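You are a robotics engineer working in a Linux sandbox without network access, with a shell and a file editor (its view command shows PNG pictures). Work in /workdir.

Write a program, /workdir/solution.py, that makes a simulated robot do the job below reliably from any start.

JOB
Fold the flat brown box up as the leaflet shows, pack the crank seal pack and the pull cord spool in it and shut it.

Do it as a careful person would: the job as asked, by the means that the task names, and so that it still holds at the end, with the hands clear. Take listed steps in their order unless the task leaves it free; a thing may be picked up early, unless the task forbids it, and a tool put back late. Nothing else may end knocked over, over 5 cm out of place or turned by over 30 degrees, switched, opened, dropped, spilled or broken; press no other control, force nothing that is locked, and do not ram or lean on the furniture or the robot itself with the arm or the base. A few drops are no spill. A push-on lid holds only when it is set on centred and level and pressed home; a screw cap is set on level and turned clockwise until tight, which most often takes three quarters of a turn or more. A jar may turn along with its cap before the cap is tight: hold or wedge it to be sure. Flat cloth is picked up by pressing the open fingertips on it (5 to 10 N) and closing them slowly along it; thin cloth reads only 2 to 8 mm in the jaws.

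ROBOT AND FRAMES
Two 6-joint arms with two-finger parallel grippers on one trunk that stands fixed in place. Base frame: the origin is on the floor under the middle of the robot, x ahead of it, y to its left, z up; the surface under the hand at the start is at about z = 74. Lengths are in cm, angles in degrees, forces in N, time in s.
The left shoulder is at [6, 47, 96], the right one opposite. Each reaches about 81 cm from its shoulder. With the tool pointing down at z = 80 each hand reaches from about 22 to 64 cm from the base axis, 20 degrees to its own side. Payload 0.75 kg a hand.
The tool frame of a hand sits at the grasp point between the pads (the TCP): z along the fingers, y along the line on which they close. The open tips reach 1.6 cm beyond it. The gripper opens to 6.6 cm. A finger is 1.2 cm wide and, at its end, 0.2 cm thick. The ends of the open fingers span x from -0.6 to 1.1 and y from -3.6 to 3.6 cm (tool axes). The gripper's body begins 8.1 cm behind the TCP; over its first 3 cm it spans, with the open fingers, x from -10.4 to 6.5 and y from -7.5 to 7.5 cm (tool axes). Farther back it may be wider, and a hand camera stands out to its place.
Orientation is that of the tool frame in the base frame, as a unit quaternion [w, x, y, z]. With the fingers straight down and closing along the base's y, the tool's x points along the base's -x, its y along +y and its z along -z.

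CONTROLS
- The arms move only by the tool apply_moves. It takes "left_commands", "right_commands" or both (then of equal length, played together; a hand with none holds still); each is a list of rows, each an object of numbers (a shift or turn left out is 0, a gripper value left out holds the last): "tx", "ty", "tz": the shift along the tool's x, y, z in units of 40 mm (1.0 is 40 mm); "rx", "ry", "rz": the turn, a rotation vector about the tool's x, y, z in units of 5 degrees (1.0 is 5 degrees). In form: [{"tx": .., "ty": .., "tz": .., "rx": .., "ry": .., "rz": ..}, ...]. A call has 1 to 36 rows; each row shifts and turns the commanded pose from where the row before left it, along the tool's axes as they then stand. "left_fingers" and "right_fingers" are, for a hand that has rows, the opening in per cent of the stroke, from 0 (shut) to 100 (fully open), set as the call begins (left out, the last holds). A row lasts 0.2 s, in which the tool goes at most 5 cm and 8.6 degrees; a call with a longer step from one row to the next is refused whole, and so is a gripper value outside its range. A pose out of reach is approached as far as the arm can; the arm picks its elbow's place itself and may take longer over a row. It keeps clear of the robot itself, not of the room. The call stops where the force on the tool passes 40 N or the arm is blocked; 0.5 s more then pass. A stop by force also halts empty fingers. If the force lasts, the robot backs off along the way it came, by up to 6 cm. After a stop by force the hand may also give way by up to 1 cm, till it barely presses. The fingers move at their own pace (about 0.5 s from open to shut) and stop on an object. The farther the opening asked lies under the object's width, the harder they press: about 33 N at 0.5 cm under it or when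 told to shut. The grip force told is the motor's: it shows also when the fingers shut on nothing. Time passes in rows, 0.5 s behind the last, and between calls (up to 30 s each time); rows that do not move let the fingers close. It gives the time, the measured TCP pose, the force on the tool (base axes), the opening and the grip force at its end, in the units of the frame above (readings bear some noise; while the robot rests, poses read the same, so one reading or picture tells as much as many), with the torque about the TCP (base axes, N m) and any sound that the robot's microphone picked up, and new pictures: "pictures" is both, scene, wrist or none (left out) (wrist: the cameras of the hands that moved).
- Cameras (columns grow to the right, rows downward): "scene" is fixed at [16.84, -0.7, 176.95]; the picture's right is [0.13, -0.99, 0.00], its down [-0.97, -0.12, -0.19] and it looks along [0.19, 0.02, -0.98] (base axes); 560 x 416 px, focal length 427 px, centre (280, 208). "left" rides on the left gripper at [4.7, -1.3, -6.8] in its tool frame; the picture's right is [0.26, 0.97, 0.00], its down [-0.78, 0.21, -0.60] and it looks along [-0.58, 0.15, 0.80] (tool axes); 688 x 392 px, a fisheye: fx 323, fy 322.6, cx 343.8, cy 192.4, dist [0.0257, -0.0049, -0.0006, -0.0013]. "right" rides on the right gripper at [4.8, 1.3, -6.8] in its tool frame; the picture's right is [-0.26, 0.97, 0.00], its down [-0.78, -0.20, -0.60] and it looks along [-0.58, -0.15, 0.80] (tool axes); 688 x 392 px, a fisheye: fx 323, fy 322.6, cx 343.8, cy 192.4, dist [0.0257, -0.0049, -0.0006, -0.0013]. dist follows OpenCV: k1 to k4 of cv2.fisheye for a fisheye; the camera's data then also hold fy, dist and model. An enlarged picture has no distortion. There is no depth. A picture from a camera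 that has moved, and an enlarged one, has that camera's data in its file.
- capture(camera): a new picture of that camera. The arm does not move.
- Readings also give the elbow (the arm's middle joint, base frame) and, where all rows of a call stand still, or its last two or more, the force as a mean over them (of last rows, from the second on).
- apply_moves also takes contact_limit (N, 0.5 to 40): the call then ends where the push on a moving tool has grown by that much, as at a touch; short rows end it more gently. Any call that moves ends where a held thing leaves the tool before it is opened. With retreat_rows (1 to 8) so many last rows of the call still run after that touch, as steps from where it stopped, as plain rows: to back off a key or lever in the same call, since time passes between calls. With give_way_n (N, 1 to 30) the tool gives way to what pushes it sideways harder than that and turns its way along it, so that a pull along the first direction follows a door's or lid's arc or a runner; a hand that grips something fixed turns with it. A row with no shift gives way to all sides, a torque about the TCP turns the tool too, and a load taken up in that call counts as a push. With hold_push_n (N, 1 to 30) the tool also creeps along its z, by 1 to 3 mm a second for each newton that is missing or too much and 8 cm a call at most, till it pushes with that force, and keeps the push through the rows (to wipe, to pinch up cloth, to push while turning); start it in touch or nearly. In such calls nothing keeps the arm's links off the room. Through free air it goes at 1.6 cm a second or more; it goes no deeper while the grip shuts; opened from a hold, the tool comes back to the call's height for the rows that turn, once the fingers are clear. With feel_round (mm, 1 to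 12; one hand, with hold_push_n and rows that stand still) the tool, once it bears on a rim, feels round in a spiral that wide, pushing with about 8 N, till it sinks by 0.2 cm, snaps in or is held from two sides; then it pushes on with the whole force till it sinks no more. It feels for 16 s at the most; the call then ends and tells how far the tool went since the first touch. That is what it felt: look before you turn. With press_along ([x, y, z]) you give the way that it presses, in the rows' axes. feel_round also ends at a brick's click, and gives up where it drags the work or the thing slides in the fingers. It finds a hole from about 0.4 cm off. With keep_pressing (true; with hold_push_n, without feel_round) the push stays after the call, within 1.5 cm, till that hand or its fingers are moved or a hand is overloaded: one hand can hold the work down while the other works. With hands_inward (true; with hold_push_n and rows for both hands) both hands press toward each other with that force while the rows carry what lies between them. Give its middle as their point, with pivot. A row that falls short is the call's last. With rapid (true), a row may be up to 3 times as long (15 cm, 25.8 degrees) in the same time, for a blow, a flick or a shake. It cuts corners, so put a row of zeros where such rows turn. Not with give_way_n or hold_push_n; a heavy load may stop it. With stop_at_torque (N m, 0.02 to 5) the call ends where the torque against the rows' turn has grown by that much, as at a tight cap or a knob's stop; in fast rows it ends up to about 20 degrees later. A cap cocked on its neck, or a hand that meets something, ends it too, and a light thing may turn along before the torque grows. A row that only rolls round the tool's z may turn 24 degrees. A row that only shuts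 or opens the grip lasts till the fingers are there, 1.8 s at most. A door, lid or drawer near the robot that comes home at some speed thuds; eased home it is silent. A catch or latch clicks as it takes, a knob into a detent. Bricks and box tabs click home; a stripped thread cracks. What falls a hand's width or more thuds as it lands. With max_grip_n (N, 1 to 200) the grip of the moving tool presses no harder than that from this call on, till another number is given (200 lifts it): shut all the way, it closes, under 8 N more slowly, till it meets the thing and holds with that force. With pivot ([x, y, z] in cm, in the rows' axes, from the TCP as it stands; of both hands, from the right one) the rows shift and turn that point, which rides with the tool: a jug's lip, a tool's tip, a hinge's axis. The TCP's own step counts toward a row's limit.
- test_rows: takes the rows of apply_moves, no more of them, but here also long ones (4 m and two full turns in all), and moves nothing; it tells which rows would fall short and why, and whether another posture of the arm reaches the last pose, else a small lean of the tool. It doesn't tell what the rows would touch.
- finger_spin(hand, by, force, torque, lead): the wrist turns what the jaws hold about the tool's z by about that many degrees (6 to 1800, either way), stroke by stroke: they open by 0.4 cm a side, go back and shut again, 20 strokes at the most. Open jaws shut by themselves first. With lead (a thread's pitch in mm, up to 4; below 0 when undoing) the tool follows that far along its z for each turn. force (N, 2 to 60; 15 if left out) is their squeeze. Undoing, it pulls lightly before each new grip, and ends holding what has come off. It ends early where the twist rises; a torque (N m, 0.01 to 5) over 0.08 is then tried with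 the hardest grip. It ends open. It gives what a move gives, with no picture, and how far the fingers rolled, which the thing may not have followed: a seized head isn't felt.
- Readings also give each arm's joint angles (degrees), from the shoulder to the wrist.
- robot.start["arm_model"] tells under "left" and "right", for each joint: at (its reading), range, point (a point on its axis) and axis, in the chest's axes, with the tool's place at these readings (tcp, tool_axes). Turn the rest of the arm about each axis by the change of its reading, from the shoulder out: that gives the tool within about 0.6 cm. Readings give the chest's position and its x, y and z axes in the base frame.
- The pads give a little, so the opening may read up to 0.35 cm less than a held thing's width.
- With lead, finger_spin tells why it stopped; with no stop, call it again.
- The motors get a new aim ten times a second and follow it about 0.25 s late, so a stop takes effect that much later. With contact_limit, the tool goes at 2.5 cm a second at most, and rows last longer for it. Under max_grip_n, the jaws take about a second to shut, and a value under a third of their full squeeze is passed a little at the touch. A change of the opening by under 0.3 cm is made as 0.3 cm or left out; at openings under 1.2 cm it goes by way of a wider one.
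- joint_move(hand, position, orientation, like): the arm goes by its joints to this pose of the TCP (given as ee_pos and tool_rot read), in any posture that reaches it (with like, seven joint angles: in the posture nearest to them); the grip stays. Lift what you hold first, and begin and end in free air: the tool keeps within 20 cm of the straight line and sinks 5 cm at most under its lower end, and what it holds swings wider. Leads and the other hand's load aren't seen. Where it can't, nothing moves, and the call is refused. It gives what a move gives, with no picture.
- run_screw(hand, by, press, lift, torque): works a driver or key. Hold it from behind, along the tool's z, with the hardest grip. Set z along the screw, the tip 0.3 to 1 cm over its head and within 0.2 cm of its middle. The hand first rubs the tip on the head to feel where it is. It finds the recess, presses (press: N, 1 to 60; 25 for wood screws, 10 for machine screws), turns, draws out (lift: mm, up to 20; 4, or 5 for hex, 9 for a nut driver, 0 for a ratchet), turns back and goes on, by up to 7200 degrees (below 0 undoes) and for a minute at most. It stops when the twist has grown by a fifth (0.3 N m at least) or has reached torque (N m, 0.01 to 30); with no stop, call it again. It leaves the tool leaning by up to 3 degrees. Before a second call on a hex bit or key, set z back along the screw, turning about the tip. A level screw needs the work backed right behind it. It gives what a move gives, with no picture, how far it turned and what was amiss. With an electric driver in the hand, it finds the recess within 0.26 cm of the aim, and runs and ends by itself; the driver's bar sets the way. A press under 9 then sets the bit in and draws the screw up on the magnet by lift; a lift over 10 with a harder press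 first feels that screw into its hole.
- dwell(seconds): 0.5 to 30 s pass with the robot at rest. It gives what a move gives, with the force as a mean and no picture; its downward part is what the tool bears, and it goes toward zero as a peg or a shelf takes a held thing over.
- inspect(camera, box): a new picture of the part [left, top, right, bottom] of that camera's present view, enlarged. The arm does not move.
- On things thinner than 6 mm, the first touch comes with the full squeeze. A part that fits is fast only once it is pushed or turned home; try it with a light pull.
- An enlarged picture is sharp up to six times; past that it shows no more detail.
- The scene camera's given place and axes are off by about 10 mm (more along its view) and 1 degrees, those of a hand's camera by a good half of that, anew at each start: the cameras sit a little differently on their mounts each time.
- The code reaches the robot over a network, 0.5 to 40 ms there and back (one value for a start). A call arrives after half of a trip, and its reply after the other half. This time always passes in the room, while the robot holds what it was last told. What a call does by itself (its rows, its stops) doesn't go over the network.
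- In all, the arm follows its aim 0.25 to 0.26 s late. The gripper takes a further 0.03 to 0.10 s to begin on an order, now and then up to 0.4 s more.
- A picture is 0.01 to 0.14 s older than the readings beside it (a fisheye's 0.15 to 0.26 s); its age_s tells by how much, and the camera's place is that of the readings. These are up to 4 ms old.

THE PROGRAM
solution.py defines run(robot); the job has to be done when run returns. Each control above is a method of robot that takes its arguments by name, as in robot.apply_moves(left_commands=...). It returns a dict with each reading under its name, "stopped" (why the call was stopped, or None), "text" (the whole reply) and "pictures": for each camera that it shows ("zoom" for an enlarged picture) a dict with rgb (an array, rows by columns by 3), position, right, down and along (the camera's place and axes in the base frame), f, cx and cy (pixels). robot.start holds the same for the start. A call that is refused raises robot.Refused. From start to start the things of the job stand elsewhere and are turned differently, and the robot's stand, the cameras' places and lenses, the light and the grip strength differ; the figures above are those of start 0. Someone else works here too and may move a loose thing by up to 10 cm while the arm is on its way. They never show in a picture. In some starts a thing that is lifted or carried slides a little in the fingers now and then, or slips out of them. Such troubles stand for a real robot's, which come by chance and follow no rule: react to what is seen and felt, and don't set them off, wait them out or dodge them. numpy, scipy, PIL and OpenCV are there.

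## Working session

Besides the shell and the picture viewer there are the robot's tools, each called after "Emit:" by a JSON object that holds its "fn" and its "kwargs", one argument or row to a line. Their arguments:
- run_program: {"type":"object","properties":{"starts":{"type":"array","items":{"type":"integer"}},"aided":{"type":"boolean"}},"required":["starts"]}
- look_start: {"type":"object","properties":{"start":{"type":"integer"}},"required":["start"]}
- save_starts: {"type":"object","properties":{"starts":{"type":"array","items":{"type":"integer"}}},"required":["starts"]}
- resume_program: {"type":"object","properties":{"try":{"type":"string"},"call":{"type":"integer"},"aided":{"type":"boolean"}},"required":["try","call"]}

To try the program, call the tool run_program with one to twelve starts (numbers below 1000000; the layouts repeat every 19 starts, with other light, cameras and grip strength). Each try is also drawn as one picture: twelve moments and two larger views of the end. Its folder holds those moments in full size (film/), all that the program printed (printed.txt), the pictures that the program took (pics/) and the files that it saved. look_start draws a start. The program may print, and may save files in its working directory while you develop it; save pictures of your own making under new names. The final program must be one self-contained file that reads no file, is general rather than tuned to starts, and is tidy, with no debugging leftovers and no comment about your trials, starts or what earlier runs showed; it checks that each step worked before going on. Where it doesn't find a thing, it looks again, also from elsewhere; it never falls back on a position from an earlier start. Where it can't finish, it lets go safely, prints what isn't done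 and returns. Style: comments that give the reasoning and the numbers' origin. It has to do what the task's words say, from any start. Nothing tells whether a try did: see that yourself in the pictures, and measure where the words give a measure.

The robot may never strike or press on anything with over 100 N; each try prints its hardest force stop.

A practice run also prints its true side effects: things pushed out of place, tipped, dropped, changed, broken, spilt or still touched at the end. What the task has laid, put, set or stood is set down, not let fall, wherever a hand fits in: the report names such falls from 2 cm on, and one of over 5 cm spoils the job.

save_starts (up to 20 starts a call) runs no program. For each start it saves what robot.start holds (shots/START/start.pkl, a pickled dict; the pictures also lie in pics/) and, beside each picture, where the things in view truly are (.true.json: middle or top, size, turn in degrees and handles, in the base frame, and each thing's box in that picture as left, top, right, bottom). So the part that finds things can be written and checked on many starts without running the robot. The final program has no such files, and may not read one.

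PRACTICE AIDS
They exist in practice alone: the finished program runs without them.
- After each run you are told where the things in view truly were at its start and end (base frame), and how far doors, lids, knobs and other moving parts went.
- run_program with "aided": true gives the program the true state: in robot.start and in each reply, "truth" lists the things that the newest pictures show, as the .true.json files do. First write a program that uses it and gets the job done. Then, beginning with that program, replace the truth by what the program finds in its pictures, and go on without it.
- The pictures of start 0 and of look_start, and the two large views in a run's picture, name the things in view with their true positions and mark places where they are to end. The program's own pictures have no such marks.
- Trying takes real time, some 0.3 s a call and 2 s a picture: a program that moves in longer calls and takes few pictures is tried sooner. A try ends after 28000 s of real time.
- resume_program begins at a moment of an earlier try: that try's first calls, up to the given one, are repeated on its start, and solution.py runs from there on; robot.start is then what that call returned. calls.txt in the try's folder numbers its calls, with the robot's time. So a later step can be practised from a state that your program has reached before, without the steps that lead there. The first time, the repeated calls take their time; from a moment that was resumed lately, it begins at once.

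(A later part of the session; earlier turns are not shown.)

```bash
cd /workdir && wc -l src/*.py && cat src/g_acts.py
```

```text
   154 src/a_math.py
   200 src/b_arm.py
   155 src/c_cam.py
   175 src/d_card.py
    99 src/dev.py
   137 src/e_find.py
   102 src/e_room.py
   208 src/e_scene.py
   280 src/f_rig.py
   301 src/g_acts.py
   130 src/h_steps.py
   155 src/i_plan.py
   171 src/j_eyes.py
   183 src/k_move.py
   158 src/l_job.py
  2608 total
from f_rig import *  #dev


# ---------------------------------------------------------------- the folds
#
# A crease springs back to about 0.62 * (its greatest angle) - 4 degrees, once that angle has
# been held for 3.5 s (17 rows). So whatever has to stay square by itself is bent to some 155.
# The table is slippery: one hand presses the box down while the other works on it.

def mark(s):
    return "+" if s > 0 else "-"


def pad_corner(R, outward):
    """The lowest point on the pad of that open finger which lies toward `outward` (tool frame)."""
    return TIP + (-0.49 * np.sign(round(R[2, 0], 1)), OPEN / 2 * np.sign(R[:, 1] @ outward), 0)


class Swing:
    """Stations for one open finger's pad that follows a panel round a crease on the table."""

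    def __init__(self, R, hinge, outward):
        self.R, self.hinge, self.outward = R, vec(*hinge, 0), vec(*outward, 0)
        self.pad = pad_corner(R, self.outward)

    def at(self, out, up, push=(0, 0, 0)):
        return station(self.hinge + out * self.outward + up * UP, self.R, push, self.pad)

    def arc(self, angle, radius, inward=0.0, onward=0.0, sink=0.0):
        c, s = cosd(angle), sind(angle)
        push = (-inward * c - onward * s) * self.outward + (onward * c - inward * s) * UP
        return self.at(radius * c, radius * s - sink, push)


@functools.lru_cache(None)
def hold(hand, point, leans, force, opening=0.0):
    """Press on the flat card. Open jaws, with their two tips, also keep it from turning."""
    def at(z, push=0):
        return station((*point, z), attitude(*leans), (0, 0, -push))
    return Act(hand, at(9), opening).then(2, at(1.5), free=True).then(0.5, at(CARD), at(CARD, force))


def pry(hand, swing, radius, height, end, force):
    """Lift a panel by its free edge, which is `height` above the table.

    No finger fits under flat card. So a pad that leans like a ramp is pressed against the edge,
    hard enough for friction to carry it, and goes up the arc with it. The tip is held down while
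    that push builds up, or it would ride over the edge.
    """
    begin = np.degrees(np.arcsin(np.clip(height / radius, 0, 1)))
    sink, down = min(height, 1.8), height < 0.5
    out, low = radius * cosd(begin) + 0.4, radius * sind(begin) - sink

    def lifted(a, share=1.0):
        return swing.arc(a, radius, share * force * np.interp(a, (15, 70), (1, 0.4)), share * min(0.18 * (a - begin), 3.5), sink)

    act = Act(hand, swing.at(radius + 0.8, 9), OPEN).then(2, swing.at(out, low + 1.2), free=True)
    act.then(0.4, swing.at(out, low, -2 * down * UP)).then(0.4, swing.arc(begin, radius, force, -7 * down, sink))
    act.then(0.4, *map(lifted, np.linspace(begin, end, 5)), wait=8)
    act.then(0.6, lifted(0.7 * end, 0.5), swing.arc(0.5 * end, radius + 0.2, sink=sink), swing.at(radius + 0.9, 2))
    return act.then(2, swing.at(radius + 0.9, 9), free=True)


def side_swing(hand, s, lean, roll):
    # Leaning 11 degrees keeps the idle finger off the card.
    own = SIDE[hand]
    return Swing(attitude(-11 * s, -lean * own, roll * own), (HALF_U * s, 2 * own), (s, 0))


def lift_side(hand, swing, angle):
    """Two strokes bring a side to about 30 degrees, from where a finger gets behind it."""
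    return pry(hand, swing, 5.77, 5.77 * sind(max(angle, 0)), 30 if angle < 7 else 66, 14)


def fold_side(hand, swing, angle):
    """Push a side over to 154 degrees. Its ears then lie on the walls and resist, hence 10 N."""
    out, low = 5.77 * cosd(angle) + 0.35, min(5.77 * sind(angle) - 1.5, 4)

    def over(a, push):
        return swing.arc(a - 3.5, 4.55, onward=push)

    act = Act(hand, swing.at(out + 0.8, 9), OPEN).then(1.5, swing.at(out + 0.8, low), free=True)
    act.then(0.5, swing.at(out, low), *(swing.arc(a, 5.77, 2, min(0.15 * (a - angle), 4), 1.4) for a in np.arange(angle + 8, 92, 13)))
    act.then(0.6, over(105, 4), over(120, 4.5), over(135, 6), over(146, 9), over(154, 10.5), wait=32)
    return act.then(0.9, over(135, 2), over(120, 2), over(100, 2), swing.at(2.85, 4.7), swing.at(2.85, 9))


def on_card(angles, panel, point, fingers, flip, **changes):
    """A station with the fingertips at a point of a panel, pointing as given in its frame."""
    p, R = fold({**angles, **changes})[panel]
    return station(p + R @ vec(point), R @ axes(fingers, (0, 0, flip)))


# One card between the pads reads 0.2, nothing 0.0.
ONE_CARD = (0.08, 0.45)


def bend(hand, grip, angle, most, rest, wide):
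    """Take a panel by its faces and turn it about its crease; grip(angle, back) gives the stations.

    Pushing won't do here: the crease that the panel hangs from is softer than its own.
    """
    act = Act(hand, grip(angle, 6), wide).then(1.5, grip(angle, 0), free=True)
    act.then(1, opening=0, wait=3, grip=ONE_CARD)
    act.then(0.7, *(grip(a, 0) for a in np.linspace(angle, most, 10)[1:]), wait=17, grip=ONE_CARD)
    act.then(0.7, *(grip(a, 0) for a in np.linspace(most, rest, 5)[1:]))
    return act.then(1, opening=2.6, wait=2).then(1.5, grip(rest, 6))


def fold_ear(hand, angles, s, t, flip):
    side, ear = "side" + mark(s), ("back ear" if t > 0 else "front ear") + mark(s)

    def grip(angle, back):
        return on_card(angles, ear, (s * (12.4 + 0.85 * back), t * 11.2, 0), (-s, 0, 0), flip, **{ear: angle, side: 87})

    # Folding the side has bent the ear backward; the open jaws gather in 20 degrees of that.
    return bend(hand, grip, max(angles[ear], min(angles[ear] + 20, 2)), 156, 88, 6)


def turn_wing(angles, s, tilt, flip):
    """A wing can be turned to 120 degrees in the grip; then the hand would meet the flap."""
    wing, fingers = "wing" + mark(s), vec(-s * sind(tilt), -cosd(tilt), 0)

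    def grip(angle, back):
        return on_card(angles, wing, vec(s * 12.2, 24, 0) - 1.2 * back * fingers, fingers, flip, **{wing: angle})

    return bend("left", grip, angles[wing], 120, 68, 4)


def pinch_wing(angles, s, tilt, flip):
    """Squeeze wing and lid together, 4.1 cm from their crease, to 166 degrees.

    That leaves the wing at about 94; under 87 it would jam on the side's top as the lid shuts.
    """
    lid = fold(angles)["lid"]

    def half(angle):
        return (180 - angle) / 2

    def width(angle):
        return 2 * (4.1 * sind(half(angle)) + CARD / 2 * cosd(half(angle)))

    def at(angle, back=0.0, v=23.3):
        c, n = cosd(half(angle)), sind(half(angle))
        middle = vec(-s * c, 0, n)
        R = axes(vec(0, -cosd(tilt), 0) + middle * sind(tilt), flip * vec(s * n, 0, c))
        corner = TIP + (0.49 * np.sign(R[:, 0] @ middle), 0, 0)
        point = vec(s * LID_HALF, v, 0) + middle * (4.1 * c - CARD / 2 * n - back)
        return station(lid[0] + lid[1] @ point, lid[1] @ R, contact=corner)

    first = 90 if angles["wing" + mark(s)] < 78 else 100
    act = Act("left", at(first, 4, 28), OPEN).then(1.2, at(first, 4), at(first, 1), free=True).then(0.6, at(first))
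    for angle in np.linspace(first, 166, 5)[1:]:
        act.then(0.8, at(angle), opening=width(angle), wait=1 if angle < 166 else 26)
    return act.then(1, at(110), opening=OPEN).then(1.5, at(100, 3), at(100, 4, 29))


def turn_flap(angles, tilt, flip):
    """The flap is left at under 60 degrees, so that it presses on the front wall from inside."""
    fingers = vec(sind(tilt), -cosd(tilt), 0)

    def grip(angle, back):
        return on_card(angles, "flap", vec(0, 32, 0) - back * fingers, fingers, flip, flap=angle)

    return bend("left", grip, angles["flap"], 105, 59, 4)


def raise_wall(hand, swing, length, radius, push):
    """Slip a finger under the lifted end of the front wall or the lid, `length` from the crease, and stand it up."""
    act = Act(hand, swing.at(length + 1.5, 7), OPEN).then(1.5, swing.at(length + 1.2, 2.5), free=True)
    act.then(0.5, swing.at(length + 1, 0.55), swing.at(length - 0.9, 0.55))
    rise = ((75 / radius, length - 1.5), (150 / radius + 3, (length + radius) / 2 - 0.8), (30, radius))
    act.then(0.9, *(swing.arc(a, r, onward=push) for a, r in rise))
    act.then(0.4 + radius / 20, *(swing.arc(a, radius, onward=push) for a in (45, 60, 75, 90, 98)), wait=15)
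    return act.then(1.7, *(swing.arc(a, radius) for a in (78, 60, 42)), swing.arc(32, length + 2))


def roll_front(angles):
    """Roll the front wall over the ears and snap its tabs into their slots.

    One finger leads the inner wall round while the other, outside, keeps the front wall upright.
    """
    def on_inner(turn, radius, front=90):
        """A point (v, z) of the inner wall's outer face; `turn` is the bend of the two top creases together."""
        top = vec(0, 6.07) + 0.68 * vec(sind(turn / 2), cosd(turn / 2))
        point = top + radius * vec(sind(turn), cosd(turn)) + CARD / 2 * vec(-cosd(turn), sind(turn))
        return rot_z(90 - front)[:2, :2] @ point - (HALF_V, 0)

    def pad(point, tilt, opening=OPEN, turn=0.0, push=0.0):
        return station((0, *point), attitude(0, tilt, 0), push * vec(0, cosd(turn), -sind(turn)), TIP + (0, opening / 2, 0))

    def lead(turn, front=90, radius=4.6, push=0):
        return pad(on_inner(turn, radius, front), 35 - turn / 18, OPEN, turn, push)

    def astride(z, push=0):
        return station((0, -7.33, z), attitude(0, 0, 0), (0, 0, -push))

    front, bent = angles["front"], angles["top"] + angles["inner"]
    if front > 75 and bent > 145:
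        # Rolled already, only not yet locked.
        act = Act("right", astride(9), 5).then(1, astride(2.1), free=True)
    else:
        front, bent = min(front, 60), np.clip(bent, 15, 89)
        act = Act("right", lead(bent - 10, front - 9, 8.7), OPEN).then(1.5, lead(bent - 10, front - 9, 4))
        act.then(0.7, *(lead(bent, angle, 4) for angle in np.linspace(front, 84, 5)),
                 *(lead(turn, push=4) for turn in np.arange(90, bent, -15)[::-1]), wait=2)
        for turn, radius, tilt in ((110, 4.6, 20), (128, 4.6, 8), (146, 4.6, 0), (162, 4.4, -2)):
            point = on_inner(turn, radius)
            opening = (point[0] + 8.1) / cosd(tilt)
            act.then(0.5, pad(point, tilt, opening, turn, 3), opening=opening, wait=1)
    # The tabs drag on the bottom and lock unless the pinch also lifts them a little. Then a
    # light grip slides down and takes the inner wall along till they click.
    act.then(0.12, astride(2.1), astride(2.7), opening=0, wait=3).then(0.5, opening=0, wait=4, max_grip_n=13)
    for z, push in ((2.5, 5), (2.3, 10), (2.1, 14), (1.8, 16)):
        act.then(0.3, astride(z, push), wait=1)
    return act.then(1, relax=True, wait=3).then(1, opening=3, wait=3, max_grip_n=200).then(1.5, astride(9))


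def shut_lid(angles, lean, roll):
    """Shut the lid with the wings inside the sides and the flap inside the front wall.

    The open left hand takes the back wall and the lid like a V-block. The right first keeps the
    box from sliding away, then tucks the flap in, and at last presses the lid home.
    `gape` is the lid's angle above level.
    """
    def left(point, push=(0, 0)):
        return station((0, *point), attitude(0, -lean, 0), (0, *push), TIP - (0, OPEN / 2 + 0.13, 0))

    def right(point, push=0):
        return station((0, *point), attitude(0, 50, roll), (0, push, 0))

    def press(z, push=0):
        return station((0, -5.5, z), attitude(0, 25, roll), (0, 0, -push))

    def under(angle, radius):
        return left(vec(HALF_V, CARD / 2) + radius * vec(cosd(angle), sind(angle)) + CARD / 2 * vec(sind(angle), -cosd(angle)))

    def along(gape, distance, above=CARD / 2):
        return distance * vec(-cosd(gape), sind(gape)) + above * vec(sind(gape), cosd(gape))

    hinge = vec(HALF_V, 5.94)

    def on_lid(gape, distance, push=6):
        return left(hinge + along(gape, distance), along(gape, 0, -push))

    def on_flap(gape, flap, off=0.25):
        return hinge + along(gape, LID_LENGTH, 0) + along(gape - flap, 3.2, off)

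    def steady(gape):
        return on_lid(gape, 4.3 / cosd(gape))

    first, flap = angles["back"] + 0.7 * angles["lid"], angles["flap"]
    act = Act("left", under(first - 14, 27), OPEN, helper=(right((-11, 7)), 0.0))
    act.then(1.2, under(first - 14, 24), under(first - 12, 18), other=[right((-8, 4.3))], free=True)
    act.then(1.2, *(under(a, r) for a, r in ((first, 18), (max(first, 55), 17), (70, 14.5), (82, 12), (90, 10.7))))
    act.then(0.4, *(on_lid(gape, 4.9) for gape in (75, 60, 50, 40, 34, 30)))
    act.then(1.5, other=[right((-12, 6)), right(on_flap(30, flap, 2) - (3, 0)), right(on_flap(30, flap, 1.5))])
    for gape, angle, push in ((30, flap, 0), (30, 75, 0), (30, 92, 3), (30, 112, 5), (25, 112, 5), (20, 110, 4), (16, 104, 3)):
        act.then(0.5, steady(gape), other=[right(on_flap(gape, angle), push)])
    act.then(1, steady(12), other=[right((-12, 9))]).then(1, other=[press(11), press(9.5)])
    act.then(0.3, steady(1), other=[press(6.05, 7)], wait=22)
    act.then(1, left((6, 10)), left((10, 16)))
    return act.then(1, other=[press(6.3), press(12)])


def grip_side(hand, angles, s, lean, flip):
    """Take a standing side by its top, to slide the box."""
    def at(u):
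        return on_card(angles, "side" + mark(s), (s * u, 2 * SIDE[hand], 0), (-s * cosd(lean), -SIDE[hand] * sind(lean), 0), flip)
    return Act(hand, at(19), 3).then(1.5, at(13.4), free=True).then(1, opening=0, wait=3, grip=ONE_CARD)


def above_thing(tilt, z, spot=(0, 0, 0)):
    """The jaws across a thing's width, z above its foot; `tilt` leans the hand along its length."""
    return station((spot[0], spot[1], z + 0.5 * abs(sind(tilt))), rot_z(spot[2]) @ attitude(tilt, 0, 0))


# The pack is 5 wide and the spool 5.2; the pads give by up to 0.35.
ONE_THING = (4.3, 5.6)
# Carrying heights of the fingertips: clear of the other thing, and of the box's walls.
CARRY_LOW, CARRY_HIGH = 3.7, 8.0


def eyeing_thing(tilt, spot=(0, 0, 0)):
    """The hand's camera looks 36 degrees ahead of the fingers, so it sees a thing whole from a little behind it."""
    back = (3.5 + 0.15 * tilt) * vec(cosd(spot[2]), sind(spot[2]), 0)
    return above_thing(tilt, CARRY_HIGH, spot - back)


def pick_up(hand, tilt, floor):
    act = Act(hand, eyeing_thing(tilt), OPEN)
    act.then(1.5, above_thing(tilt, CARRY_HIGH), above_thing(tilt, floor + 2.8), free=True)
    act.then(0.4, above_thing(tilt, floor + 0.45), free=True)
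    return act.then(1, opening=0, wait=6, max_grip_n=25, grip=ONE_THING)


def set_down(hand, tilt, floor, spot=(0, 0, 0)):
    act = Act(hand, above_thing(tilt, CARRY_HIGH, spot), 5.2)
    act.then(1.2, above_thing(tilt, floor + 1.8, spot), grip=ONE_THING).then(0.4, above_thing(tilt, floor + 0.35, spot), wait=1)
    act.then(1, opening=OPEN, wait=3, max_grip_n=200)
    return act.then(1.2, above_thing(tilt, CARRY_HIGH, spot), eyeing_thing(tilt, spot))
```

```bash
cd /workdir && cat src/f_rig.py src/h_steps.py
```

```text
from e_room import *  #dev


# ---------------------------------------------------------------- moving

def station(point, R, push=(0, 0, 0), contact=TIP):
    """A tool pose that brings `contact` (tool frame) to a point, and the push of the fingers there."""
    return (vec(point) - R @ contact, R), vec(push)


def in_room(place, *stations):
    """Stations of a thing's frame in the base frame, with the thing at this place."""
    frame = on_table(place)
    return [(compose(frame, pose), frame[1] @ push) for pose, push in stations]


class Act:
    """What a hand does in one go, in the frame of what it works on.

    It comes to `start` through free air with the jaws `opening` wide and then runs its legs.
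    `helper` is the start and opening of the other hand, if that joins in.
    """

    def __init__(self, hand, start, opening, helper=None):
        self.hand, self.legs, self.last = hand, [], start
        self.starts = {hand: (start, opening), **({OTHER[hand]: helper} if helper else {})}

    def then(self, speed, *stations, other=None, opening=None, **options):
        """Add a leg through stations, at `speed` cm a row; options are those of Rig.perform."""
        paths = {self.hand: stations, **({OTHER[self.hand]: other} if other else {})}
        self.legs.append((speed, paths, opening, options))
        self.last = stations[-1] if stations else self.last
        return self

    def poses(self, hand):
        """Every pose of one hand, with its opening."""
        (pose, _), opening = self.starts[hand]
        poses = [(pose, opening)]
        for _, paths, width, _ in self.legs:
            opening = opening if width is None or hand != self.hand else width
            poses += [(pose, opening) for pose, _ in paths.get(hand, ())]
        return poses

    def balls(self, hand, first=0):
        """The room that one hand takes up, thinned out to one ball a cubic centimetre."""
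        balls = np.vstack([hand_balls(hand, *pose) for pose in self.poses(hand)[first:]])
        return balls[np.unique(np.round(balls), axis=0, return_index=True)[1]]


class Rig:
    """Both arms, moved by true poses, and the cameras."""

    def __init__(self, robot):
        self.robot, self.reply = robot, robot.start
        self.arms = {hand: Arm(hand, robot.start) for hand in HANDS}
        self.scene, self.room = Scene(self.arms), Room()
        self.clicks = 0
        self.holding = None    # the act by which a hand is pressing the box down
        self.jolted = []    # an idle hand whose commanded pose was reset by the other's stop

    def take(self, reply):
        self.reply = reply
        self.clicks += sum(line.count("click") for line in reply["text"].splitlines() if "heard" in line)
        for arm in self.arms.values():
            arm.read(reply)

    def play(self, paths, fingers=None, wait=0, free=False, laden=False, **options):
        """Run paths (hand: list of motor angles and push) together; False if they were cut short.

        fingers gives openings in cm; wait adds rows at rest; free says that nothing is touched
        on the way, so that the joints' lag can be learned from it. The robot also stops when card
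        merely slides through the jaws; that counts only if the hand is `laden`, meant to hold on.
        """
        paths, self.jolted = {**{hand: [] for hand in self.jolted}, **paths}, []
        count = max(max(len(path) for path in paths.values()) + wait, 1)
        paths = {hand: list(path) or [(self.arms[hand].goal, self.arms[hand].push)] for hand, path in paths.items()}
        paths = {hand: path + path[-1:] * (count - len(path)) for hand, path in paths.items()}
        for hand, width in (fingers or {}).items():
            options[hand + "_fingers"] = float(np.clip(100 * width / OPEN, 0, 100))
        before = {hand: self.arms[hand].q for hand in paths}
        for i in range(0, count, 36):
            rows = {hand + "_commands": self.arms[hand].rows(path[i:i + 36]) for hand, path in paths.items()}
            self.take(self.robot.apply_moves(**rows, **options))
            trace(self, paths)  #dev
            stopped = self.reply["stopped"] or ""
            if stopped or "out of reach" in self.reply["text"]:
                for hand, arm in self.arms.items():
                    if hand in paths:
                        arm.resync()
                    elif stopped:
                        arm.command, self.jolted = arm.read_pose, [hand]
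                if laden or "left the tool" not in stopped:
                    return False
                row = re.search(r"row (\d+)", stopped)
                done = min(i + (int(row[1]) if row else 36), count) - 1
                return self.play({hand: path[done:] for hand, path in paths.items()}, **options)
        for hand in paths:
            if free and not self.arms[hand].astray():
                self.arms[hand].learn_lag(self.arms[hand].q - before[hand])
        return True

    def path(self, hand, stations, speed, turn):
        """A path through stations of the base frame, in straight lines."""
        arm = self.arms[hand]
        path = [(arm.goal, arm.push)]
        for pose, push in stations:
            q, before = path[-1]
            leg = arm.straight(q, pose, speed, turn)
            # A push grows by 3 N a row at most.
            leg += leg[-1:] * (int(norm(push - before) / 3) + 1 - len(leg))
            path += [(q, before + (push - before) * (i + 1) / len(leg)) for i, q in enumerate(leg)]
        return path[1:]

    def move(self, speed, stations, turn=7.0, **options):
        """Take the hands through their stations (hand: list) at `speed` cm and `turn` degrees a row."""
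        return self.play({hand: self.path(hand, way, speed, turn) for hand, way in stations.items()}, **options)

    def perform(self, act, place):
        """Run an act's legs on a thing at this place; Trouble as soon as one goes wrong.

        Besides the options of `play`, a leg may have `relax` (stop pushing first, where the
        hand now is) and `grip` (the least and greatest opening that means "held").
        """
        arm = self.arms[act.hand]
        for speed, paths, opening, options in act.legs:
            options = dict(options, fingers=None if opening is None else {act.hand: opening}, laden="grip" in options)
            least, most = options.pop("grip", (-1, 99))
            if options.pop("relax", False):
                arm.goal, arm.push = arm.q.copy(), np.zeros(3)
            if not self.move(speed, {hand: in_room(place, *way) for hand, way in paths.items()}, **options):
                raise Trouble(f"the {act.hand} hand was stopped ({self.reply['stopped'] or 'out of reach'})")
            if options.get("free") and arm.astray():
                raise Trouble(f"the {act.hand} hand has met something")
            if not least <= arm.opening <= most:
                raise Trouble(f"the {act.hand} hand's grip reads {arm.opening} cm")

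    def back_off(self, hand, opening):
        """Stop pushing, let go, and draw the fingers out the way they point, then upward."""
        arm = self.arms[hand]
        arm.goal, arm.push = arm.q.copy(), np.zeros(3)
        self.play({hand: []})
        self.play({hand: []}, {hand: opening}, wait=2, max_grip_n=200)
        for back, up in ((4, 0), (2, 5), (0, 3)):
            p, R = arm.true_pose(arm.goal)
            pose = p - back * R[:, 2] + up * UP, R
            if arm.motor_angles(pose, arm.goal) is not None and self.room.fixed_gaps(pose[0] - 10 * R[:, 2]) > 3:
                self.move(1.2, {hand: [(pose, np.zeros(3))]})

    def free_hands(self):
        """After trouble: every hand that is at the work draws back, the one that holds the box down last."""
        for hand, arm in self.arms.items():
            if not self.is_holding(hand) and self.clearance(hand, [arm.q], arm.opening)[0] < 2:
                self.back_off(hand, OPEN if arm.opening > 3 else 3)
        self.let_go()

    def from_other(self, hand, balls):
        other = self.arms[OTHER[hand]]
        return ball_gaps(balls, arm_balls(other, other.goal, other.opening))

    def clearance(self, hand, angles, opening, load=None):
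        """For each set of motor angles, how far the arm stays from everything but its load (cm)."""
        balls = np.vstack([arm_balls(self.arms[hand], q, opening) for q in angles])
        points, (p, R) = balls[:, :3], on_table(self.scene.place)
        gaps = [*card_gaps((points - p) @ R, self.scene.angles).values(), points[:, 2] - TABLE,
                *(thing_gaps(*thing, points) for thing in self.room.things.items() if thing[0] != load),
                self.room.fixed_gaps(points) + 1]
        gaps = np.minimum(np.min(gaps, 0) - balls[:, 3], self.from_other(hand, balls) - 0.5)
        return gaps.reshape(len(angles), -1).min(1)

    def route(self, hand, q1, opening):
        """Joint sweeps from where the hand is to q1 that keep 2.5 cm clear, or nearly; else None."""
        arm = self.arms[hand]
        q0 = arm.goal

        def raised(q, back, up):
            p, R = arm.true_pose(q)
            return arm.motor_angles((p - back * R[:, 2] + up * UP, R), q)

        def slack(vias):
            path = [q for a, b in zip([q0] + vias, vias + [q1]) for q, _ in arm.sweep(a, b, 2.5, 10)]
            tips = np.array([arm.fk(q)[0] for q in path])
            # Near its two ends the way may be as tight as they are.
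            wanted = np.min([np.minimum(2.5, gap - 0.3 + 0.2 * np.linalg.norm(tips - arm.fk(q)[0], axis=1))
                             for q, gap in zip((q0, q1), ends)], 0)
            return (self.clearance(hand, path, opening) - wanted).min()

        ends = self.clearance(hand, (q0, q1), opening)
        rises = ((0, 0), (6, 0), (0, 7), (6, 7), (4, 14))
        lists = [[raised(q, *rise) for q, rise in ((q0, a), (q1, b)) if any(rise)] for a in rises for b in rises]
        lists = sorted((vias for vias in lists if all(q is not None for q in vias)), key=len)
        middle = (q0 + q1) / 2
        detours = [q for q in (raised(middle, 0, 12), raised(middle, 10, 15), arm.rest) if q is not None]
        lists += [vias[:1] + [q] + vias[1:] for q in detours for vias in lists if len(vias) != 1]
        best = (-np.inf, None)
        for vias in lists:
            best = max(best, (slack(vias), vias), key=lambda b: b[0])
            if best[0] >= 0:
                break
        if best[0] > -1.2:
            return [row for a, b in zip([q0] + best[1], best[1] + [q1]) for row in arm.sweep(a, b)]

    def travel(self, hand, q, opening=OPEN, polite=False):
        """Bring a hand through free air to motor angles q; an idle other hand makes way, unless `polite`."""
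        arm, other = self.arms[hand], OTHER[hand]
        if np.abs(q - arm.goal).max() < 0.5 and abs(opening - arm.opening) < 0.3:
            return
        crowded = self.from_other(hand, arm_balls(arm, q, opening)).min() < 0.5
        rows = None if crowded else self.route(hand, q, opening)
        if rows is None and not polite and not self.is_holding(other):
            self.retire(other)
            rows = self.route(hand, q, opening)
        if rows is None:
            raise Trouble(f"no free way for the {hand} hand")
        if not self.play({hand: rows}, {hand: opening}, free=True):
            self.back_off(hand, opening)
            raise Trouble(f"the {hand} hand was stopped on its way")
        if arm.astray():
            # Then the robot's commanded pose isn't the one reckoned with, but where the joints tell.
            log("ASTRAY", hand)  #dev
            arm.command = arm.fk(arm.q - arm.expected_lag(arm.q))
            self.play({hand: []}, wait=2)

    def retire(self, hand):
        self.travel(hand, self.arms[hand].rest, polite=True)

    def clear_away(self):
        self.let_go()
        for hand, arm in self.arms.items():
            self.travel(hand, arm.rest)

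    def is_holding(self, hand):
        return self.holding is not None and self.holding.hand == hand

    def make_way(self, hand, poses):
        """Send the other hand off if it is idle and within 2 cm of these poses (with openings) of this one."""
        arm = self.arms[hand]
        balls = np.vstack([arm_balls(arm, arm.ik(pose), opening) for pose, opening in poses])
        if self.from_other(hand, balls).min() < 2 and not self.is_holding(OTHER[hand]):
            self.retire(OTHER[hand])

    def approach(self, act, place):
        """Bring the act's hands to their starts."""
        if len(act.starts) == 1:
            self.make_way(act.hand, [(compose(on_table(place), pose), w) for pose, w in act.poses(act.hand)])
        for hand, (start, opening) in act.starts.items():
            q = self.arms[hand].motor_angles(in_room(place, start)[0][0])
            if q is None:
                raise Trouble(f"the {hand} hand cannot reach its work")
            self.travel(hand, q, opening)

    def let_go(self):
        """Lift the hand that holds the box down."""
        if self.holding is not None:
            hand, arm = self.holding.hand, self.arms[self.holding.hand]
            p, R = arm.true_pose()
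            poses = [(p + up * UP, R) for up in (0.3, 8.5)]
            self.make_way(hand, [(pose, arm.opening) for pose in poses])
            self.holding = None
            self.move(2, {hand: [(pose, np.zeros(3)) for pose in poses]})

    def viewpoints(self, hand, target, distance=26):
        """Motor angles from which the hand's camera sees a point, those from straight above first."""
        arm = self.arms[hand]
        sights = [-UP] + [rot_z(a) @ rot_y(tilt) @ -UP for tilt in (22, 42) for a in range(0, 360, 45)]
        found = []
        for sight, spin in itertools.product(sights, range(0, 360, 45)):
            # The fingers take up the picture's lower part, so the point is put 15 degrees above its middle.
            camera = target - distance * sight, axes(sight, (cosd(spin), sind(spin), 0)) @ rot_x(-15)
            q = arm.motor_angles(compose(camera, invert(arm.mount())))
            if q is not None and spare(q) > 1.5 and abs(q[3]) < 120:
                found.append(q)
        return [q for q, gap in zip(found, self.clearance(hand, found, OPEN) if found else ()) if gap > 3]

    def views(self, *cameras):
        # A picture can be a quarter of a second old, so the arms first come to rest.
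        self.take(self.robot.dwell(seconds=0.5))
        return [View(c, self.robot.capture(camera=c)["pictures"][c], self.arms.get(c)) for c in cameras]

    def shots(self, views):
        return [(view.picture, view.world_pose(self.scene.state)) for view in views]
from g_acts import *  #dev


# ---------------------------------------------------------------- the leaflet's steps

class Step:
    """One step of the job.

    ways(angles) lists the ways to do it, the best first, as (hold or None, act). `result` has
    the angles that it should leave, first those of the creases that it works on (`worked` of
    them), which are then measured to `within` degrees. gain(angles) is how far the step has
    got; it is repeated till that reaches `wanted`, and after `tries` goes `least` will do.
    """

    def __init__(self, name, ways, result, wanted, least=None, gain=None, worked=1, within=2.5, tries=4):
        self.name, self.ways, self.result, self.within, self.tries = name, ways, result, within, tries
        self.title = "pack the " + name if name in CORNERS else name
        self.creases = list(result)[:worked]
        self.gain = gain or (lambda angles: angles[self.creases[0]])
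        self.wanted, self.least = wanted, wanted if least is None else least


def side_steps(s):
    side, name = "side" + mark(s), "the far side" if s > 0 else "the near side"

    def ways(stroke):
        return lambda angles: [
            (hold(OTHER[hand], (-3.5 * s, -3 * own), leans, 22), stroke(hand, side_swing(hand, s, lean, roll), angles[side]))
            for lean in (18, 33) for roll in (-90, 90) for hand, own in SIDE.items()
            for leans in ((3 + 7 * s, 32 * own, 0), (15, 48 * own, 90 * own))]

    # Under 86 degrees, the ears stand in the way of the front wall's roll.
    return [Step("lift " + name, ways(lift_side), {side: 32}, 25, within=4, tries=7),
            Step("fold up " + name, ways(fold_side), {side: 89, "front ear" + mark(s): -30, "back ear" + mark(s): -30},
                 86, 83, within=1, tries=3)]


def ear_step(s, t):
    def ways(angles):
        holds = {"left": [hold("left", (0, 15), (0, -25, 0), 15), hold("left", (-3 * s, 22), (10, -35, 0), 15)],
                 "right": [hold("right", (0, -15), (0, 25, 0), 15), hold("right", (-4 * s, -18), (10, 40, 90), 15)]}
        acts = [fold_ear(hand, angles, s, t, flip) for hand in HANDS for flip in (1, -1)]
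        return [(holds[OTHER[act.hand]][i], act) for i in (0, 1) for act in acts]

    # Once in, an ear is card against card to the cameras: they only show that it is no longer out.
    ear = ("back ear" if t > 0 else "front ear") + mark(s)
    return Step(f"fold in the {'far' if s > 0 else 'near'} {ear[:-1]}", ways, {ear: 87, "side" + mark(s): 87}, 70, within=None)


def edge_height(panel, v):
    return lambda angles: on_panel(angles, panel, 0, v)[2] - CARD / 2


# Once the tabs are in their slots, they hold the front wall, the front ears and the sides so.
LOCKED = {"front": 89.6, "top": 81, "inner": 98.5, "front ear+": 89.6, "front ear-": 89.6, "side+": 89.3, "side-": 89.3}


def front_steps():
    held = hold("left", (0, 4.5), (0, -40, 0), 20)
    height = edge_height("inner", -19.77)

    def lift(angles):
        # The inner wall bends at its two top creases, 6.2 cm from its edge.
        return [(held, pry("right", Swing(attitude(0, 14, 0), (0, -13.57), (0, -1)), 6.2, height(angles), 50, 12))]

    def stand(angles):
        return [(held, raise_wall("right", Swing(attitude(0, 40, 0), (0, -HALF_V), (0, -1)), 12.12, 9.5, 2.5))]

    return [Step("lift the front wall's edge", lift, {"top": 13, "inner": 3}, 1.0, gain=height, within=4, tries=7),
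            Step("stand the front wall up", stand, {"front": 45, "top": 13, "inner": 3}, 33, within=4),
            Step("roll the front wall over the ears", lambda angles: [(held, roll_front(angles))],
                 LOCKED, 2, 1, gain=lambda facts: facts["clicks"], worked=3, within=None)]


def back_steps():
    holds = [hold("right", (0, -1), leans, 20) for leans in ((0, 15, 0), (15, 25, 0))]
    height = edge_height("flap", 32.67)

    def lift(angles):
        acts = [pry("left", Swing(attitude(0, -14, roll), (0, 27.17), (0, 1)), 5.5, height(angles), 45, 10.5) for roll in (0, 180)]
        return [(held, act) for act in acts for held in holds]

    def stand(angles):
        acts = [raise_wall("left", Swing(attitude(0, -35, roll), (0, HALF_V), (0, 1)), 25.02, 21.5, 1) for roll in (0, 180)]
        return [(held, act) for act in acts for held in holds]

    return [Step("lift the lid's edge", lift, {"flap": 16}, 1.0, gain=height, within=4, tries=7),
            Step("stand the back wall up", stand, {"back": 36, "flap": 17, "lid": 0}, 24, within=1.5)]


def lid_holds(v, force):
    return [hold("right", (0, v), (0, lean, roll), force, OPEN) for lean in (22, 31) for roll in (90, -90)]


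def wing_steps(s):
    wing, name = "wing" + mark(s), "the far wing" if s > 0 else "the near wing"

    def ways(stroke, tilts):
        return lambda angles: [(held, act) for act in [stroke(angles, s, tilt, -1) for tilt in tilts] for held in lid_holds(1, 26)]

    return [Step("turn up " + name, ways(turn_wing, (30, 20) if s > 0 else (15, 25)), {wing: 65}, 52, within=4),
            Step("fold in " + name, ways(pinch_wing, (14, 22)), {wing: 94.5, "back": 32}, 89.5, 86.5, within=1.5)]


def flap_step():
    def ways(angles):
        return [(held, act) for act in [turn_flap(angles, tilt, -1) for tilt in (25, 12, 35)] for held in lid_holds(-1.5, 22)]
    return Step("fold in the lid's flap", ways, {"flap": 57}, 45, within=3)


# Where the things go (u, v, turn): clear of each other, the fingers, the wings and the flap.
SPOTS_IN_BOX = {PACK: (-2.2, 0.4, 90), SPOOL: (3.9, 0.2, 0)}


def pack_step(name):
    u, v, turn = SPOTS_IN_BOX[name]
    acts = [set_down("right", tilt, CARD, (u, v, turn + flip)) for tilt in (0, 15, -15) for flip in (0, 180)]
    return Step(name, lambda angles: [(None, act) for act in acts], {}, 0, tries=6)


def shut_step():
    return Step("shut the lid", lambda angles: [(None, shut_lid(angles, 48, roll)) for roll in (90, -90)],
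                {"lid": 91, "back": 89, "flap": 86}, 176, 172, gain=lambda angles: angles["lid"] + angles["back"],
                worked=2, within=2, tries=3)


def all_steps():
    return [*side_steps(1), *side_steps(-1), *(ear_step(s, t) for t in (-1, 1) for s in (1, -1)),
            *front_steps(), *back_steps(), *wing_steps(1), *wing_steps(-1), flap_step(),
            pack_step(PACK), pack_step(SPOOL), shut_step()]
```

```bash
cd /workdir && cat src/l_job.py src/dev.py; cat dev/mk.sh; cat dev/sum.sh
```

```text
from k_move import *  #dev


# ---------------------------------------------------------------- the job

class Job:
    def __init__(self, robot):
        self.rig = Rig(robot)
        self.scene, self.room = self.rig.scene, self.rig.room
        self.eyes, self.planner = Eyes(self.rig), Planner(self.rig)
        self.porter = Porter(self.rig, self.eyes, self.planner)
        self.todo = all_steps()

    def begin(self):
        self.eyes.survey()
        # The leaflet leaves it free which side goes up first.
        orders = self.todo, self.todo[2:4] + self.todo[:2] + self.todo[4:]
        self.todo = min(orders, key=lambda steps: self.planner.plan(steps, self.scene.angles, self.scene.place)[0])

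    def work(self):
        while self.todo:
            step = self.todo[0]
            checkpoint(self)  #dev
            (self.pack if step.name in CORNERS else self.fold)(step)
            self.todo.pop(0)

    def attempt(self, action, *arguments):
        """Do something that may go wrong. If it does, the hands let go and the answer is None."""
        try:
            return action(*arguments) or True
        except (Trouble, self.rig.robot.Refused) as trouble:
            print("Trouble:", trouble)
            log("TROUBLE", trouble)  #dev
            self.rig.free_hands()

    def arrange(self, step):
        """Slide the box and move things aside till a step can be done; returns its ways and their costs."""
        planner, slides = self.planner, 0
        for _ in range(14):
            place, angles = self.scene.place.copy(), self.scene.angles
            cost, places, aside = planner.plan(self.todo, angles, place)
            weighed = planner.weigh(step, angles, place[None])
            costs = planner.without(weighed, [step.name])[:, 0]
            log("PLAN", round(cost, 2), places[0], aside, costs)  #dev
            # A slide that ended near its target, or the third one, has done enough if the step is in reach.
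            if costs.min() < np.inf and (places[0] is place and not aside or slides and apart(places[0], place) < 2 or slides > 2):
                return weighed[0], costs
            if cost == np.inf:
                break
            if aside:
                self.porter.park(aside[0], places)
            elif (apart(places[0], place) > 0.8 and planner.without(planner.weigh(step, angles, places[0][None]), [step.name]).min() < np.inf
                  and self.porter.slide(places[0], places)):
                slides += 1
            else:
                planner.rule_out(step, places[0], 2.2)
        raise Trouble(f"no place found for the box from which to {step.title}")

    def press(self, held):
        """Hold the box down in the given way, or let it go; False if things weren't where they were thought to be."""
        rig = self.rig
        if held is not rig.holding:
            rig.let_go()
            if held:
                rig.approach(held, self.scene.place)
                if not self.eyes.look(held.hand):
                    return False
                rig.holding = held
                rig.perform(held, self.scene.place)
        return True

    def set_up(self, step, failures):
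        """Bring the box and the hands to a step's start. Returns the number of the way chosen and its act."""
        for _ in range(5):
            ways, costs = self.arrange(step)
            number = int(np.argmin([cost + 0.4 * failures.count(i) for i, cost in enumerate(costs)]))
            held, act = ways[number]
            log("WAY", number, act.hand, costs[number])  #dev
            failures.append(number)
            if self.press(held):
                self.rig.approach(act, self.scene.place)
                if self.eyes.look(*act.starts):
                    return step.ways(self.scene.angles)[number][1]
            failures.pop()
        raise Trouble("the box does not stay where it is seen")

    def gain(self, step, changes=()):
        return step.gain({**self.scene.angles, "clicks": self.rig.clicks, **dict(changes)})

    def fold(self, step):
        """Do a step of the leaflet, measure what came of it, and do it again till that is enough."""
        scene, tried = self.scene, []
        for _ in range(step.tries):
            if self.gain(step) >= step.wanted:
                return
            act = self.attempt(self.set_up, step, tried)
            if not act:
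                self.eyes.look()
                continue
            before = scene.angles
            went = self.attempt(self.rig.perform, act, scene.place)
            felt = went and step.within is None and self.gain(step, step.result) >= step.wanted
            scene.loosen(0.7, [crease for crease, angle in before.items() if angle > 5])
            scene.unsettle(0.6, 1.5)
            for crease, angle in step.result.items():
                change = angle - before[crease]
                if went and (felt or step.within):
                    scene.expect(crease, angle, 2 if felt else max(6, abs(change) / 2.5))
                else:
                    scene.expect(crease, angle - change / 2, max(6, abs(change) / 2))
            if felt and step.result is LOCKED:
                scene.lock(LOCKED)
            self.eyes.look(*act.starts)
            self.eyes.measure(step.creases, step.within or 8)
            log("RESULT", step.name, went, round(self.gain(step), 1))  #dev
        if self.gain(step) < step.least:
            raise Trouble(f"failed to {step.name}")

    def put_in(self, step):
        self.rig.let_go()
        self.eyes.look()
        self.arrange(step)
        name, place = step.name, self.scene.place
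        u, v, turn = SPOTS_IN_BOX[name]
        goal = vec(*placed(place[None], vec(u, v, 0)[None])[0, 0, :2], place[2] + turn, 0)
        # If no one grip reaches both the thing and the box, it is first set down on the way.
        # If it cannot even be picked up, the box is in the hand's way and has to go farther off.
        if not (self.porter.carry(name, goal[None]) or self.porter.park(name, [place])):
            thing = self.room.things[name]
            self.planner.rule_out(step, thing, norm(thing[:2] - place[:2]) + 4, np.inf)

    def pack(self, step):
        """Put a thing in the box, and again if it is not then seen on its spot."""
        name = step.name
        for tries_left in reversed(range(step.tries)):
            self.attempt(self.put_in, step)
            p, R = compose(invert(on_table(self.scene.place)), on_table(self.room.things[name]))
            u, v, turn = SPOTS_IN_BOX[name]
            skew = (name == PACK) * abs(sind(atan2d(R[1, 0], R[0, 0]) - turn))
            corners = p + CORNERS[name] @ R.T
            log("PACKED", name, p, skew)  #dev
            # Within 1 cm of its spot it leaves room for the other thing; at the least it must clear the wings and the flap.
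            clear = (np.abs(corners[:, 0]) < 7.6).all() and (np.abs(corners[:, 1] - 0.5) < 6.4).all()
            if clear and (norm(p[:2] - (u, v)) + 5 * skew < 1.2 or tries_left < 3 or name == SPOOL):
                del self.room.things[name]
                return
        raise Trouble(f"failed to pack the {name}")


def run(robot):
    job = Job(robot)
    if job.attempt(job.begin):
        job.attempt(job.work)
    job.attempt(job.rig.clear_away)
    if job.todo:
        print("Not done:", "; ".join(step.title for step in job.todo))
    else:
        print("The box is folded, packed and shut.")
"""development hooks: logging, truth, checkpoints"""
import numpy as np,pickle,json,builtins,cv2,os,time,traceback
np.set_printoptions(precision=2,suppress=True,linewidth=250)
def log(*a):
    with open('log.txt','a') as f: print(*a,file=f)
builtins.log=log
NAMES={'front wall':'front','wall top':'top','inner wall':'inner','back wall':'back','lid wing':'wing','lid flap':'flap'}
class Proxy:
    def __init__(s,robot,n0=0):
        s._r=robot; s.start=robot.start; s.Refused=robot.Refused; s.n=n0; s.T={}; s.A={}; s.fresh=set(); s.t=robot.start.get('time_s',0); s.note(robot.start)
    def note(s,r):
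        s.t=r.get('time_s',s.t)
        for t in r.get('truth') or []:
            s.T[t['name']]=t
            if 'now' in t and t['name'].startswith('flat'):
                n=t['name'][15:]; m='+' if n.startswith('right') else '-' if n.startswith('left') else ''
                n=n.replace('right ','').replace('left ',''); n=NAMES.get(n,n)+m; s.A[n]=t['now']; s.fresh.add(n)
    def place(s,name='flat brown box'):
        t=s.T.get(name); return None if t is None else np.array([*t['centre'][:2],t['yaw']])
    def __getattr__(s,k):
        f=getattr(s._r,k)
        def call(**kw):
            s.n+=1; r=f(**kw); s.note(r); return r
        return call
def short(n): return n.replace('front ear','fe').replace('back ear','be')
def trace(rig,paths):
    from f_rig import compose,invert,on_table,TIP
    r=rig.reply; ex=[l[:200] for l in r['text'].split('\n') if not l.startswith(('left_','right_','time_s','chest','left joints','right joints','stops so','truth'))and l.strip()]
    s='#%d t%.0f n%d'%(rig.robot.n,r['time_s'],len(next(iter(paths.values()))))
    for h in paths:
        a=rig.arms[h]; B=invert(on_table(rig.scene.place)); p,R=compose(B,a.true_pose(a.goal)); g=p+R@TIP
        s+=f' {h[0].upper()}{g} e{(lambda t:t[0]+t[1]@TIP)(compose(B,a.true_pose()))-g} F{np.round(B[1]@a.force).astype(int)} o{a.opening:.1f}'
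    rb=rig.robot; old=getattr(rb,'oldA',{}) if 'oldA' in rb.__dict__ else {}
    ch={short(k):v for k,v in rb.A.items() if abs(v-old.get(k,0))>1}
    if ch: s+=' '+' '.join('%s=%.0f'%kv for kv in ch.items()); rb.oldA={**old,**{k:v for k,v in rb.A.items() if short(k) in ch}}
    P=rb.place()
    if P is not None and ('oldP' not in rb.__dict__ or np.abs((P-rb.oldP)/(1,1,4)).max()>.29): s+=' box%s'%P; rb.oldP=P
    log(s,*ex)
builtins.trace=trace
def overlay(v,state,name=None):
    from f_rig import silhouette,match_silhouette,nudge,CREASES,ANGLES
    pose=nudge(v.box_pose(state),v.slack); A=dict(zip(CREASES,state[ANGLES])); im=(255*(v.picture.rgb/255).clip(0,1)**.75).astype('u1')
    for x in silhouette(v.picture,pose,A)[2]: cv2.circle(im,tuple(np.int32(np.round(x))),1,(255,0,0),-1)
    for x in match_silhouette(v.picture,pose,A,2)[2]: cv2.circle(im,tuple(np.int32(np.round(x))),1,(0,255,0),-1)
    if name: os.makedirs('ov',exist_ok=True); cv2.imwrite('ov/'+name+'.jpg',im[...,::-1])
    return im
def dev_seen(eyes,views,state,cov,surprise,fitting,misfit):
    from f_rig import PLACE,ANGLES,CREASES,INDEX
    rb=eyes.rig.robot; P=rb.place(); sd=np.sqrt(np.diag(cov))
    s='SEEN #%d %s s%d fit%d mis%.1f %s'%(rb.n,'+'.join(v.camera[0].upper() for v in views),surprise,fitting,misfit,state[PLACE])
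    if P is not None: s+=' d%s'%(state[PLACE]-P)
    for c in CREASES:
        a=state[INDEX[c]]; t=rb.A.get(c); was=eyes.scene.doubt(c)
        if was>2.9 or abs(a-eyes.scene.state[INDEX[c]])>1.5 or (t is not None and abs(a-t)>2.5): s+=' %s %.1f~%.1f'%(short(c),a,sd[INDEX[c]])+('(%.1f)'%t if t is not None else '')
    log(s,'cpu%.0f'%time.process_time())
    for v in views: overlay(v,state,'%04d_%d%s'%(rb.n,surprise,v.camera))
builtins.dev_seen=dev_seen
def dev_spotted(eyes,name,views,found):
    P=eyes.rig.robot.place(name); old=eyes.room.things.get(name)
    if len(views)>1 or old is None or found and found[1]>.45 and np.linalg.norm((found[0]-old)[:2])>1:
        log('SPOT #%d'%eyes.rig.robot.n,name[-5:],'+'.join(v.camera[0].upper() for v in views),found and (found[0],round(float(found[1]),2)),P)
builtins.dev_spotted=dev_spotted
def checkpoint(job):
    rig=job.rig; rb=rig.robot; os.makedirs('cp',exist_ok=True)
    d=dict(state=job.scene.state,cov=job.scene.cov,arms={h:a.__dict__ for h,a in rig.arms.items()},room=job.room.__dict__,clicks=rig.clicks,holding=rig.holding,todo=[s.name for s in job.todo],parked=job.planner.parked,locked=job.scene.locked,n=rb.n,T=rb.T,A=rb.A)
    pickle.dump(d,open('cp/%d.pkl'%rb.n,'wb'))
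    log('\nSTEP',job.todo[0].name,'call',rb.n,'t%.0f'%rb.t,'cpu%.0f'%time.process_time(),{short(k):round(v) for k,v in rb.A.items() if abs(v)>1})
builtins.checkpoint=checkpoint
def resume(robot,run,call):
    from l_job import Job,all_steps
    d=pickle.load(open(f'/workdir/runs/{run}/cp/{call}.pkl','rb')); rb=Proxy(robot,call); now=rb.start
    rb.start=pickle.load(open(f'/workdir/runs/{run}/start.pkl','rb')); pickle.dump(rb.start,open('start.pkl','wb'))
    job=Job(rb); rig=job.rig; rb.T={**d['T'],**rb.T}; rb.A={**d['A'],**rb.A}
    for h,a in rig.arms.items(): a.__dict__.update({k:v for k,v in d['arms'][h].items() if k!='rest'})
    job.scene.adopt(d['state']); job.scene.cov=d['cov']; job.room.__dict__.update(d['room']); rig.clicks=d['clicks']; rig.holding=d['holding']; job.planner.parked=d['parked']; job.scene.locked=d.get('locked',set())
    S={s.name:s for s in all_steps()}; job.todo=[S[n] for n in d['todo']]; return job
def main(robot,run=None,call=None,steps=None,fresh=None):
    import l_job
    if robot.start['time_s']<.5 and run is not None: run,steps=None,fresh
    try:
        if run is None:
            pickle.dump({k:v for k,v in robot.start.items()},open('start.pkl','wb')); rb=Proxy(robot)
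            if steps is None: return l_job.run(rb)
            job=l_job.Job(rb); job.attempt(job.begin)
        else:
            if not isinstance(run,str):
                T=lambda r,c: float([l.split()[1] for l in open(f'/workdir/runs/{r}/calls.txt') if l.split()[0]==str(c)][0])
                run,call=min(run,key=lambda rc: abs(T(*rc)-robot.start['time_s']))
            job=resume(robot,run,call)
        stop=len(job.todo)-(99 if steps is None else steps); real=checkpoint
        def cp(j):
            real(j)
            if len(j.todo)<=stop: raise SystemExit
        builtins.checkpoint=cp
        try: job.attempt(job.work); job.attempt(job.rig.clear_away); print('left',len(job.todo))
        except SystemExit: pass
    except Exception:
        log(traceback.format_exc()); print(traceback.format_exc()[-600:])
    finally: log('END cpu%.0f'%time.process_time())
# usage: mk.sh "args of dev.main"   -> dev solution.py working on a frozen copy of src
n=$(date +%H%M%S); mkdir -p /workdir/frozen; rm -rf /workdir/frozen/$n; cp -r /workdir/src /workdir/frozen/$n
cat > /workdir/solution.py <<F
import sys
sys.path.insert(0,'/workdir/frozen/$n')
import dev
def run(robot): dev.main(robot,$1)
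F
# usage: sum.sh NNN  -> short account of each start
for d in /workdir/runs/$1_start*; do echo "== $(basename $d) $(tail -1 $d/log.txt)"; grep -E "^(RESULT|TROUBLE|ASTRAY|PACKED|SLIDE|CARRY|Trace)|^SEEN.* s[12] " $d/log.txt | awk '/^RESULT/{printf "%s%s ", ($(NF-1)=="True"?"":"!"), $NF; next} /^SLIDE/{printf "S "; next} /^CARRY/{printf "C "; next} /^SEEN/{printf "<%s %s %s> ",$2,$4,$6; next} {printf "[%s] ", substr($0,1,110)}'; echo; done
```

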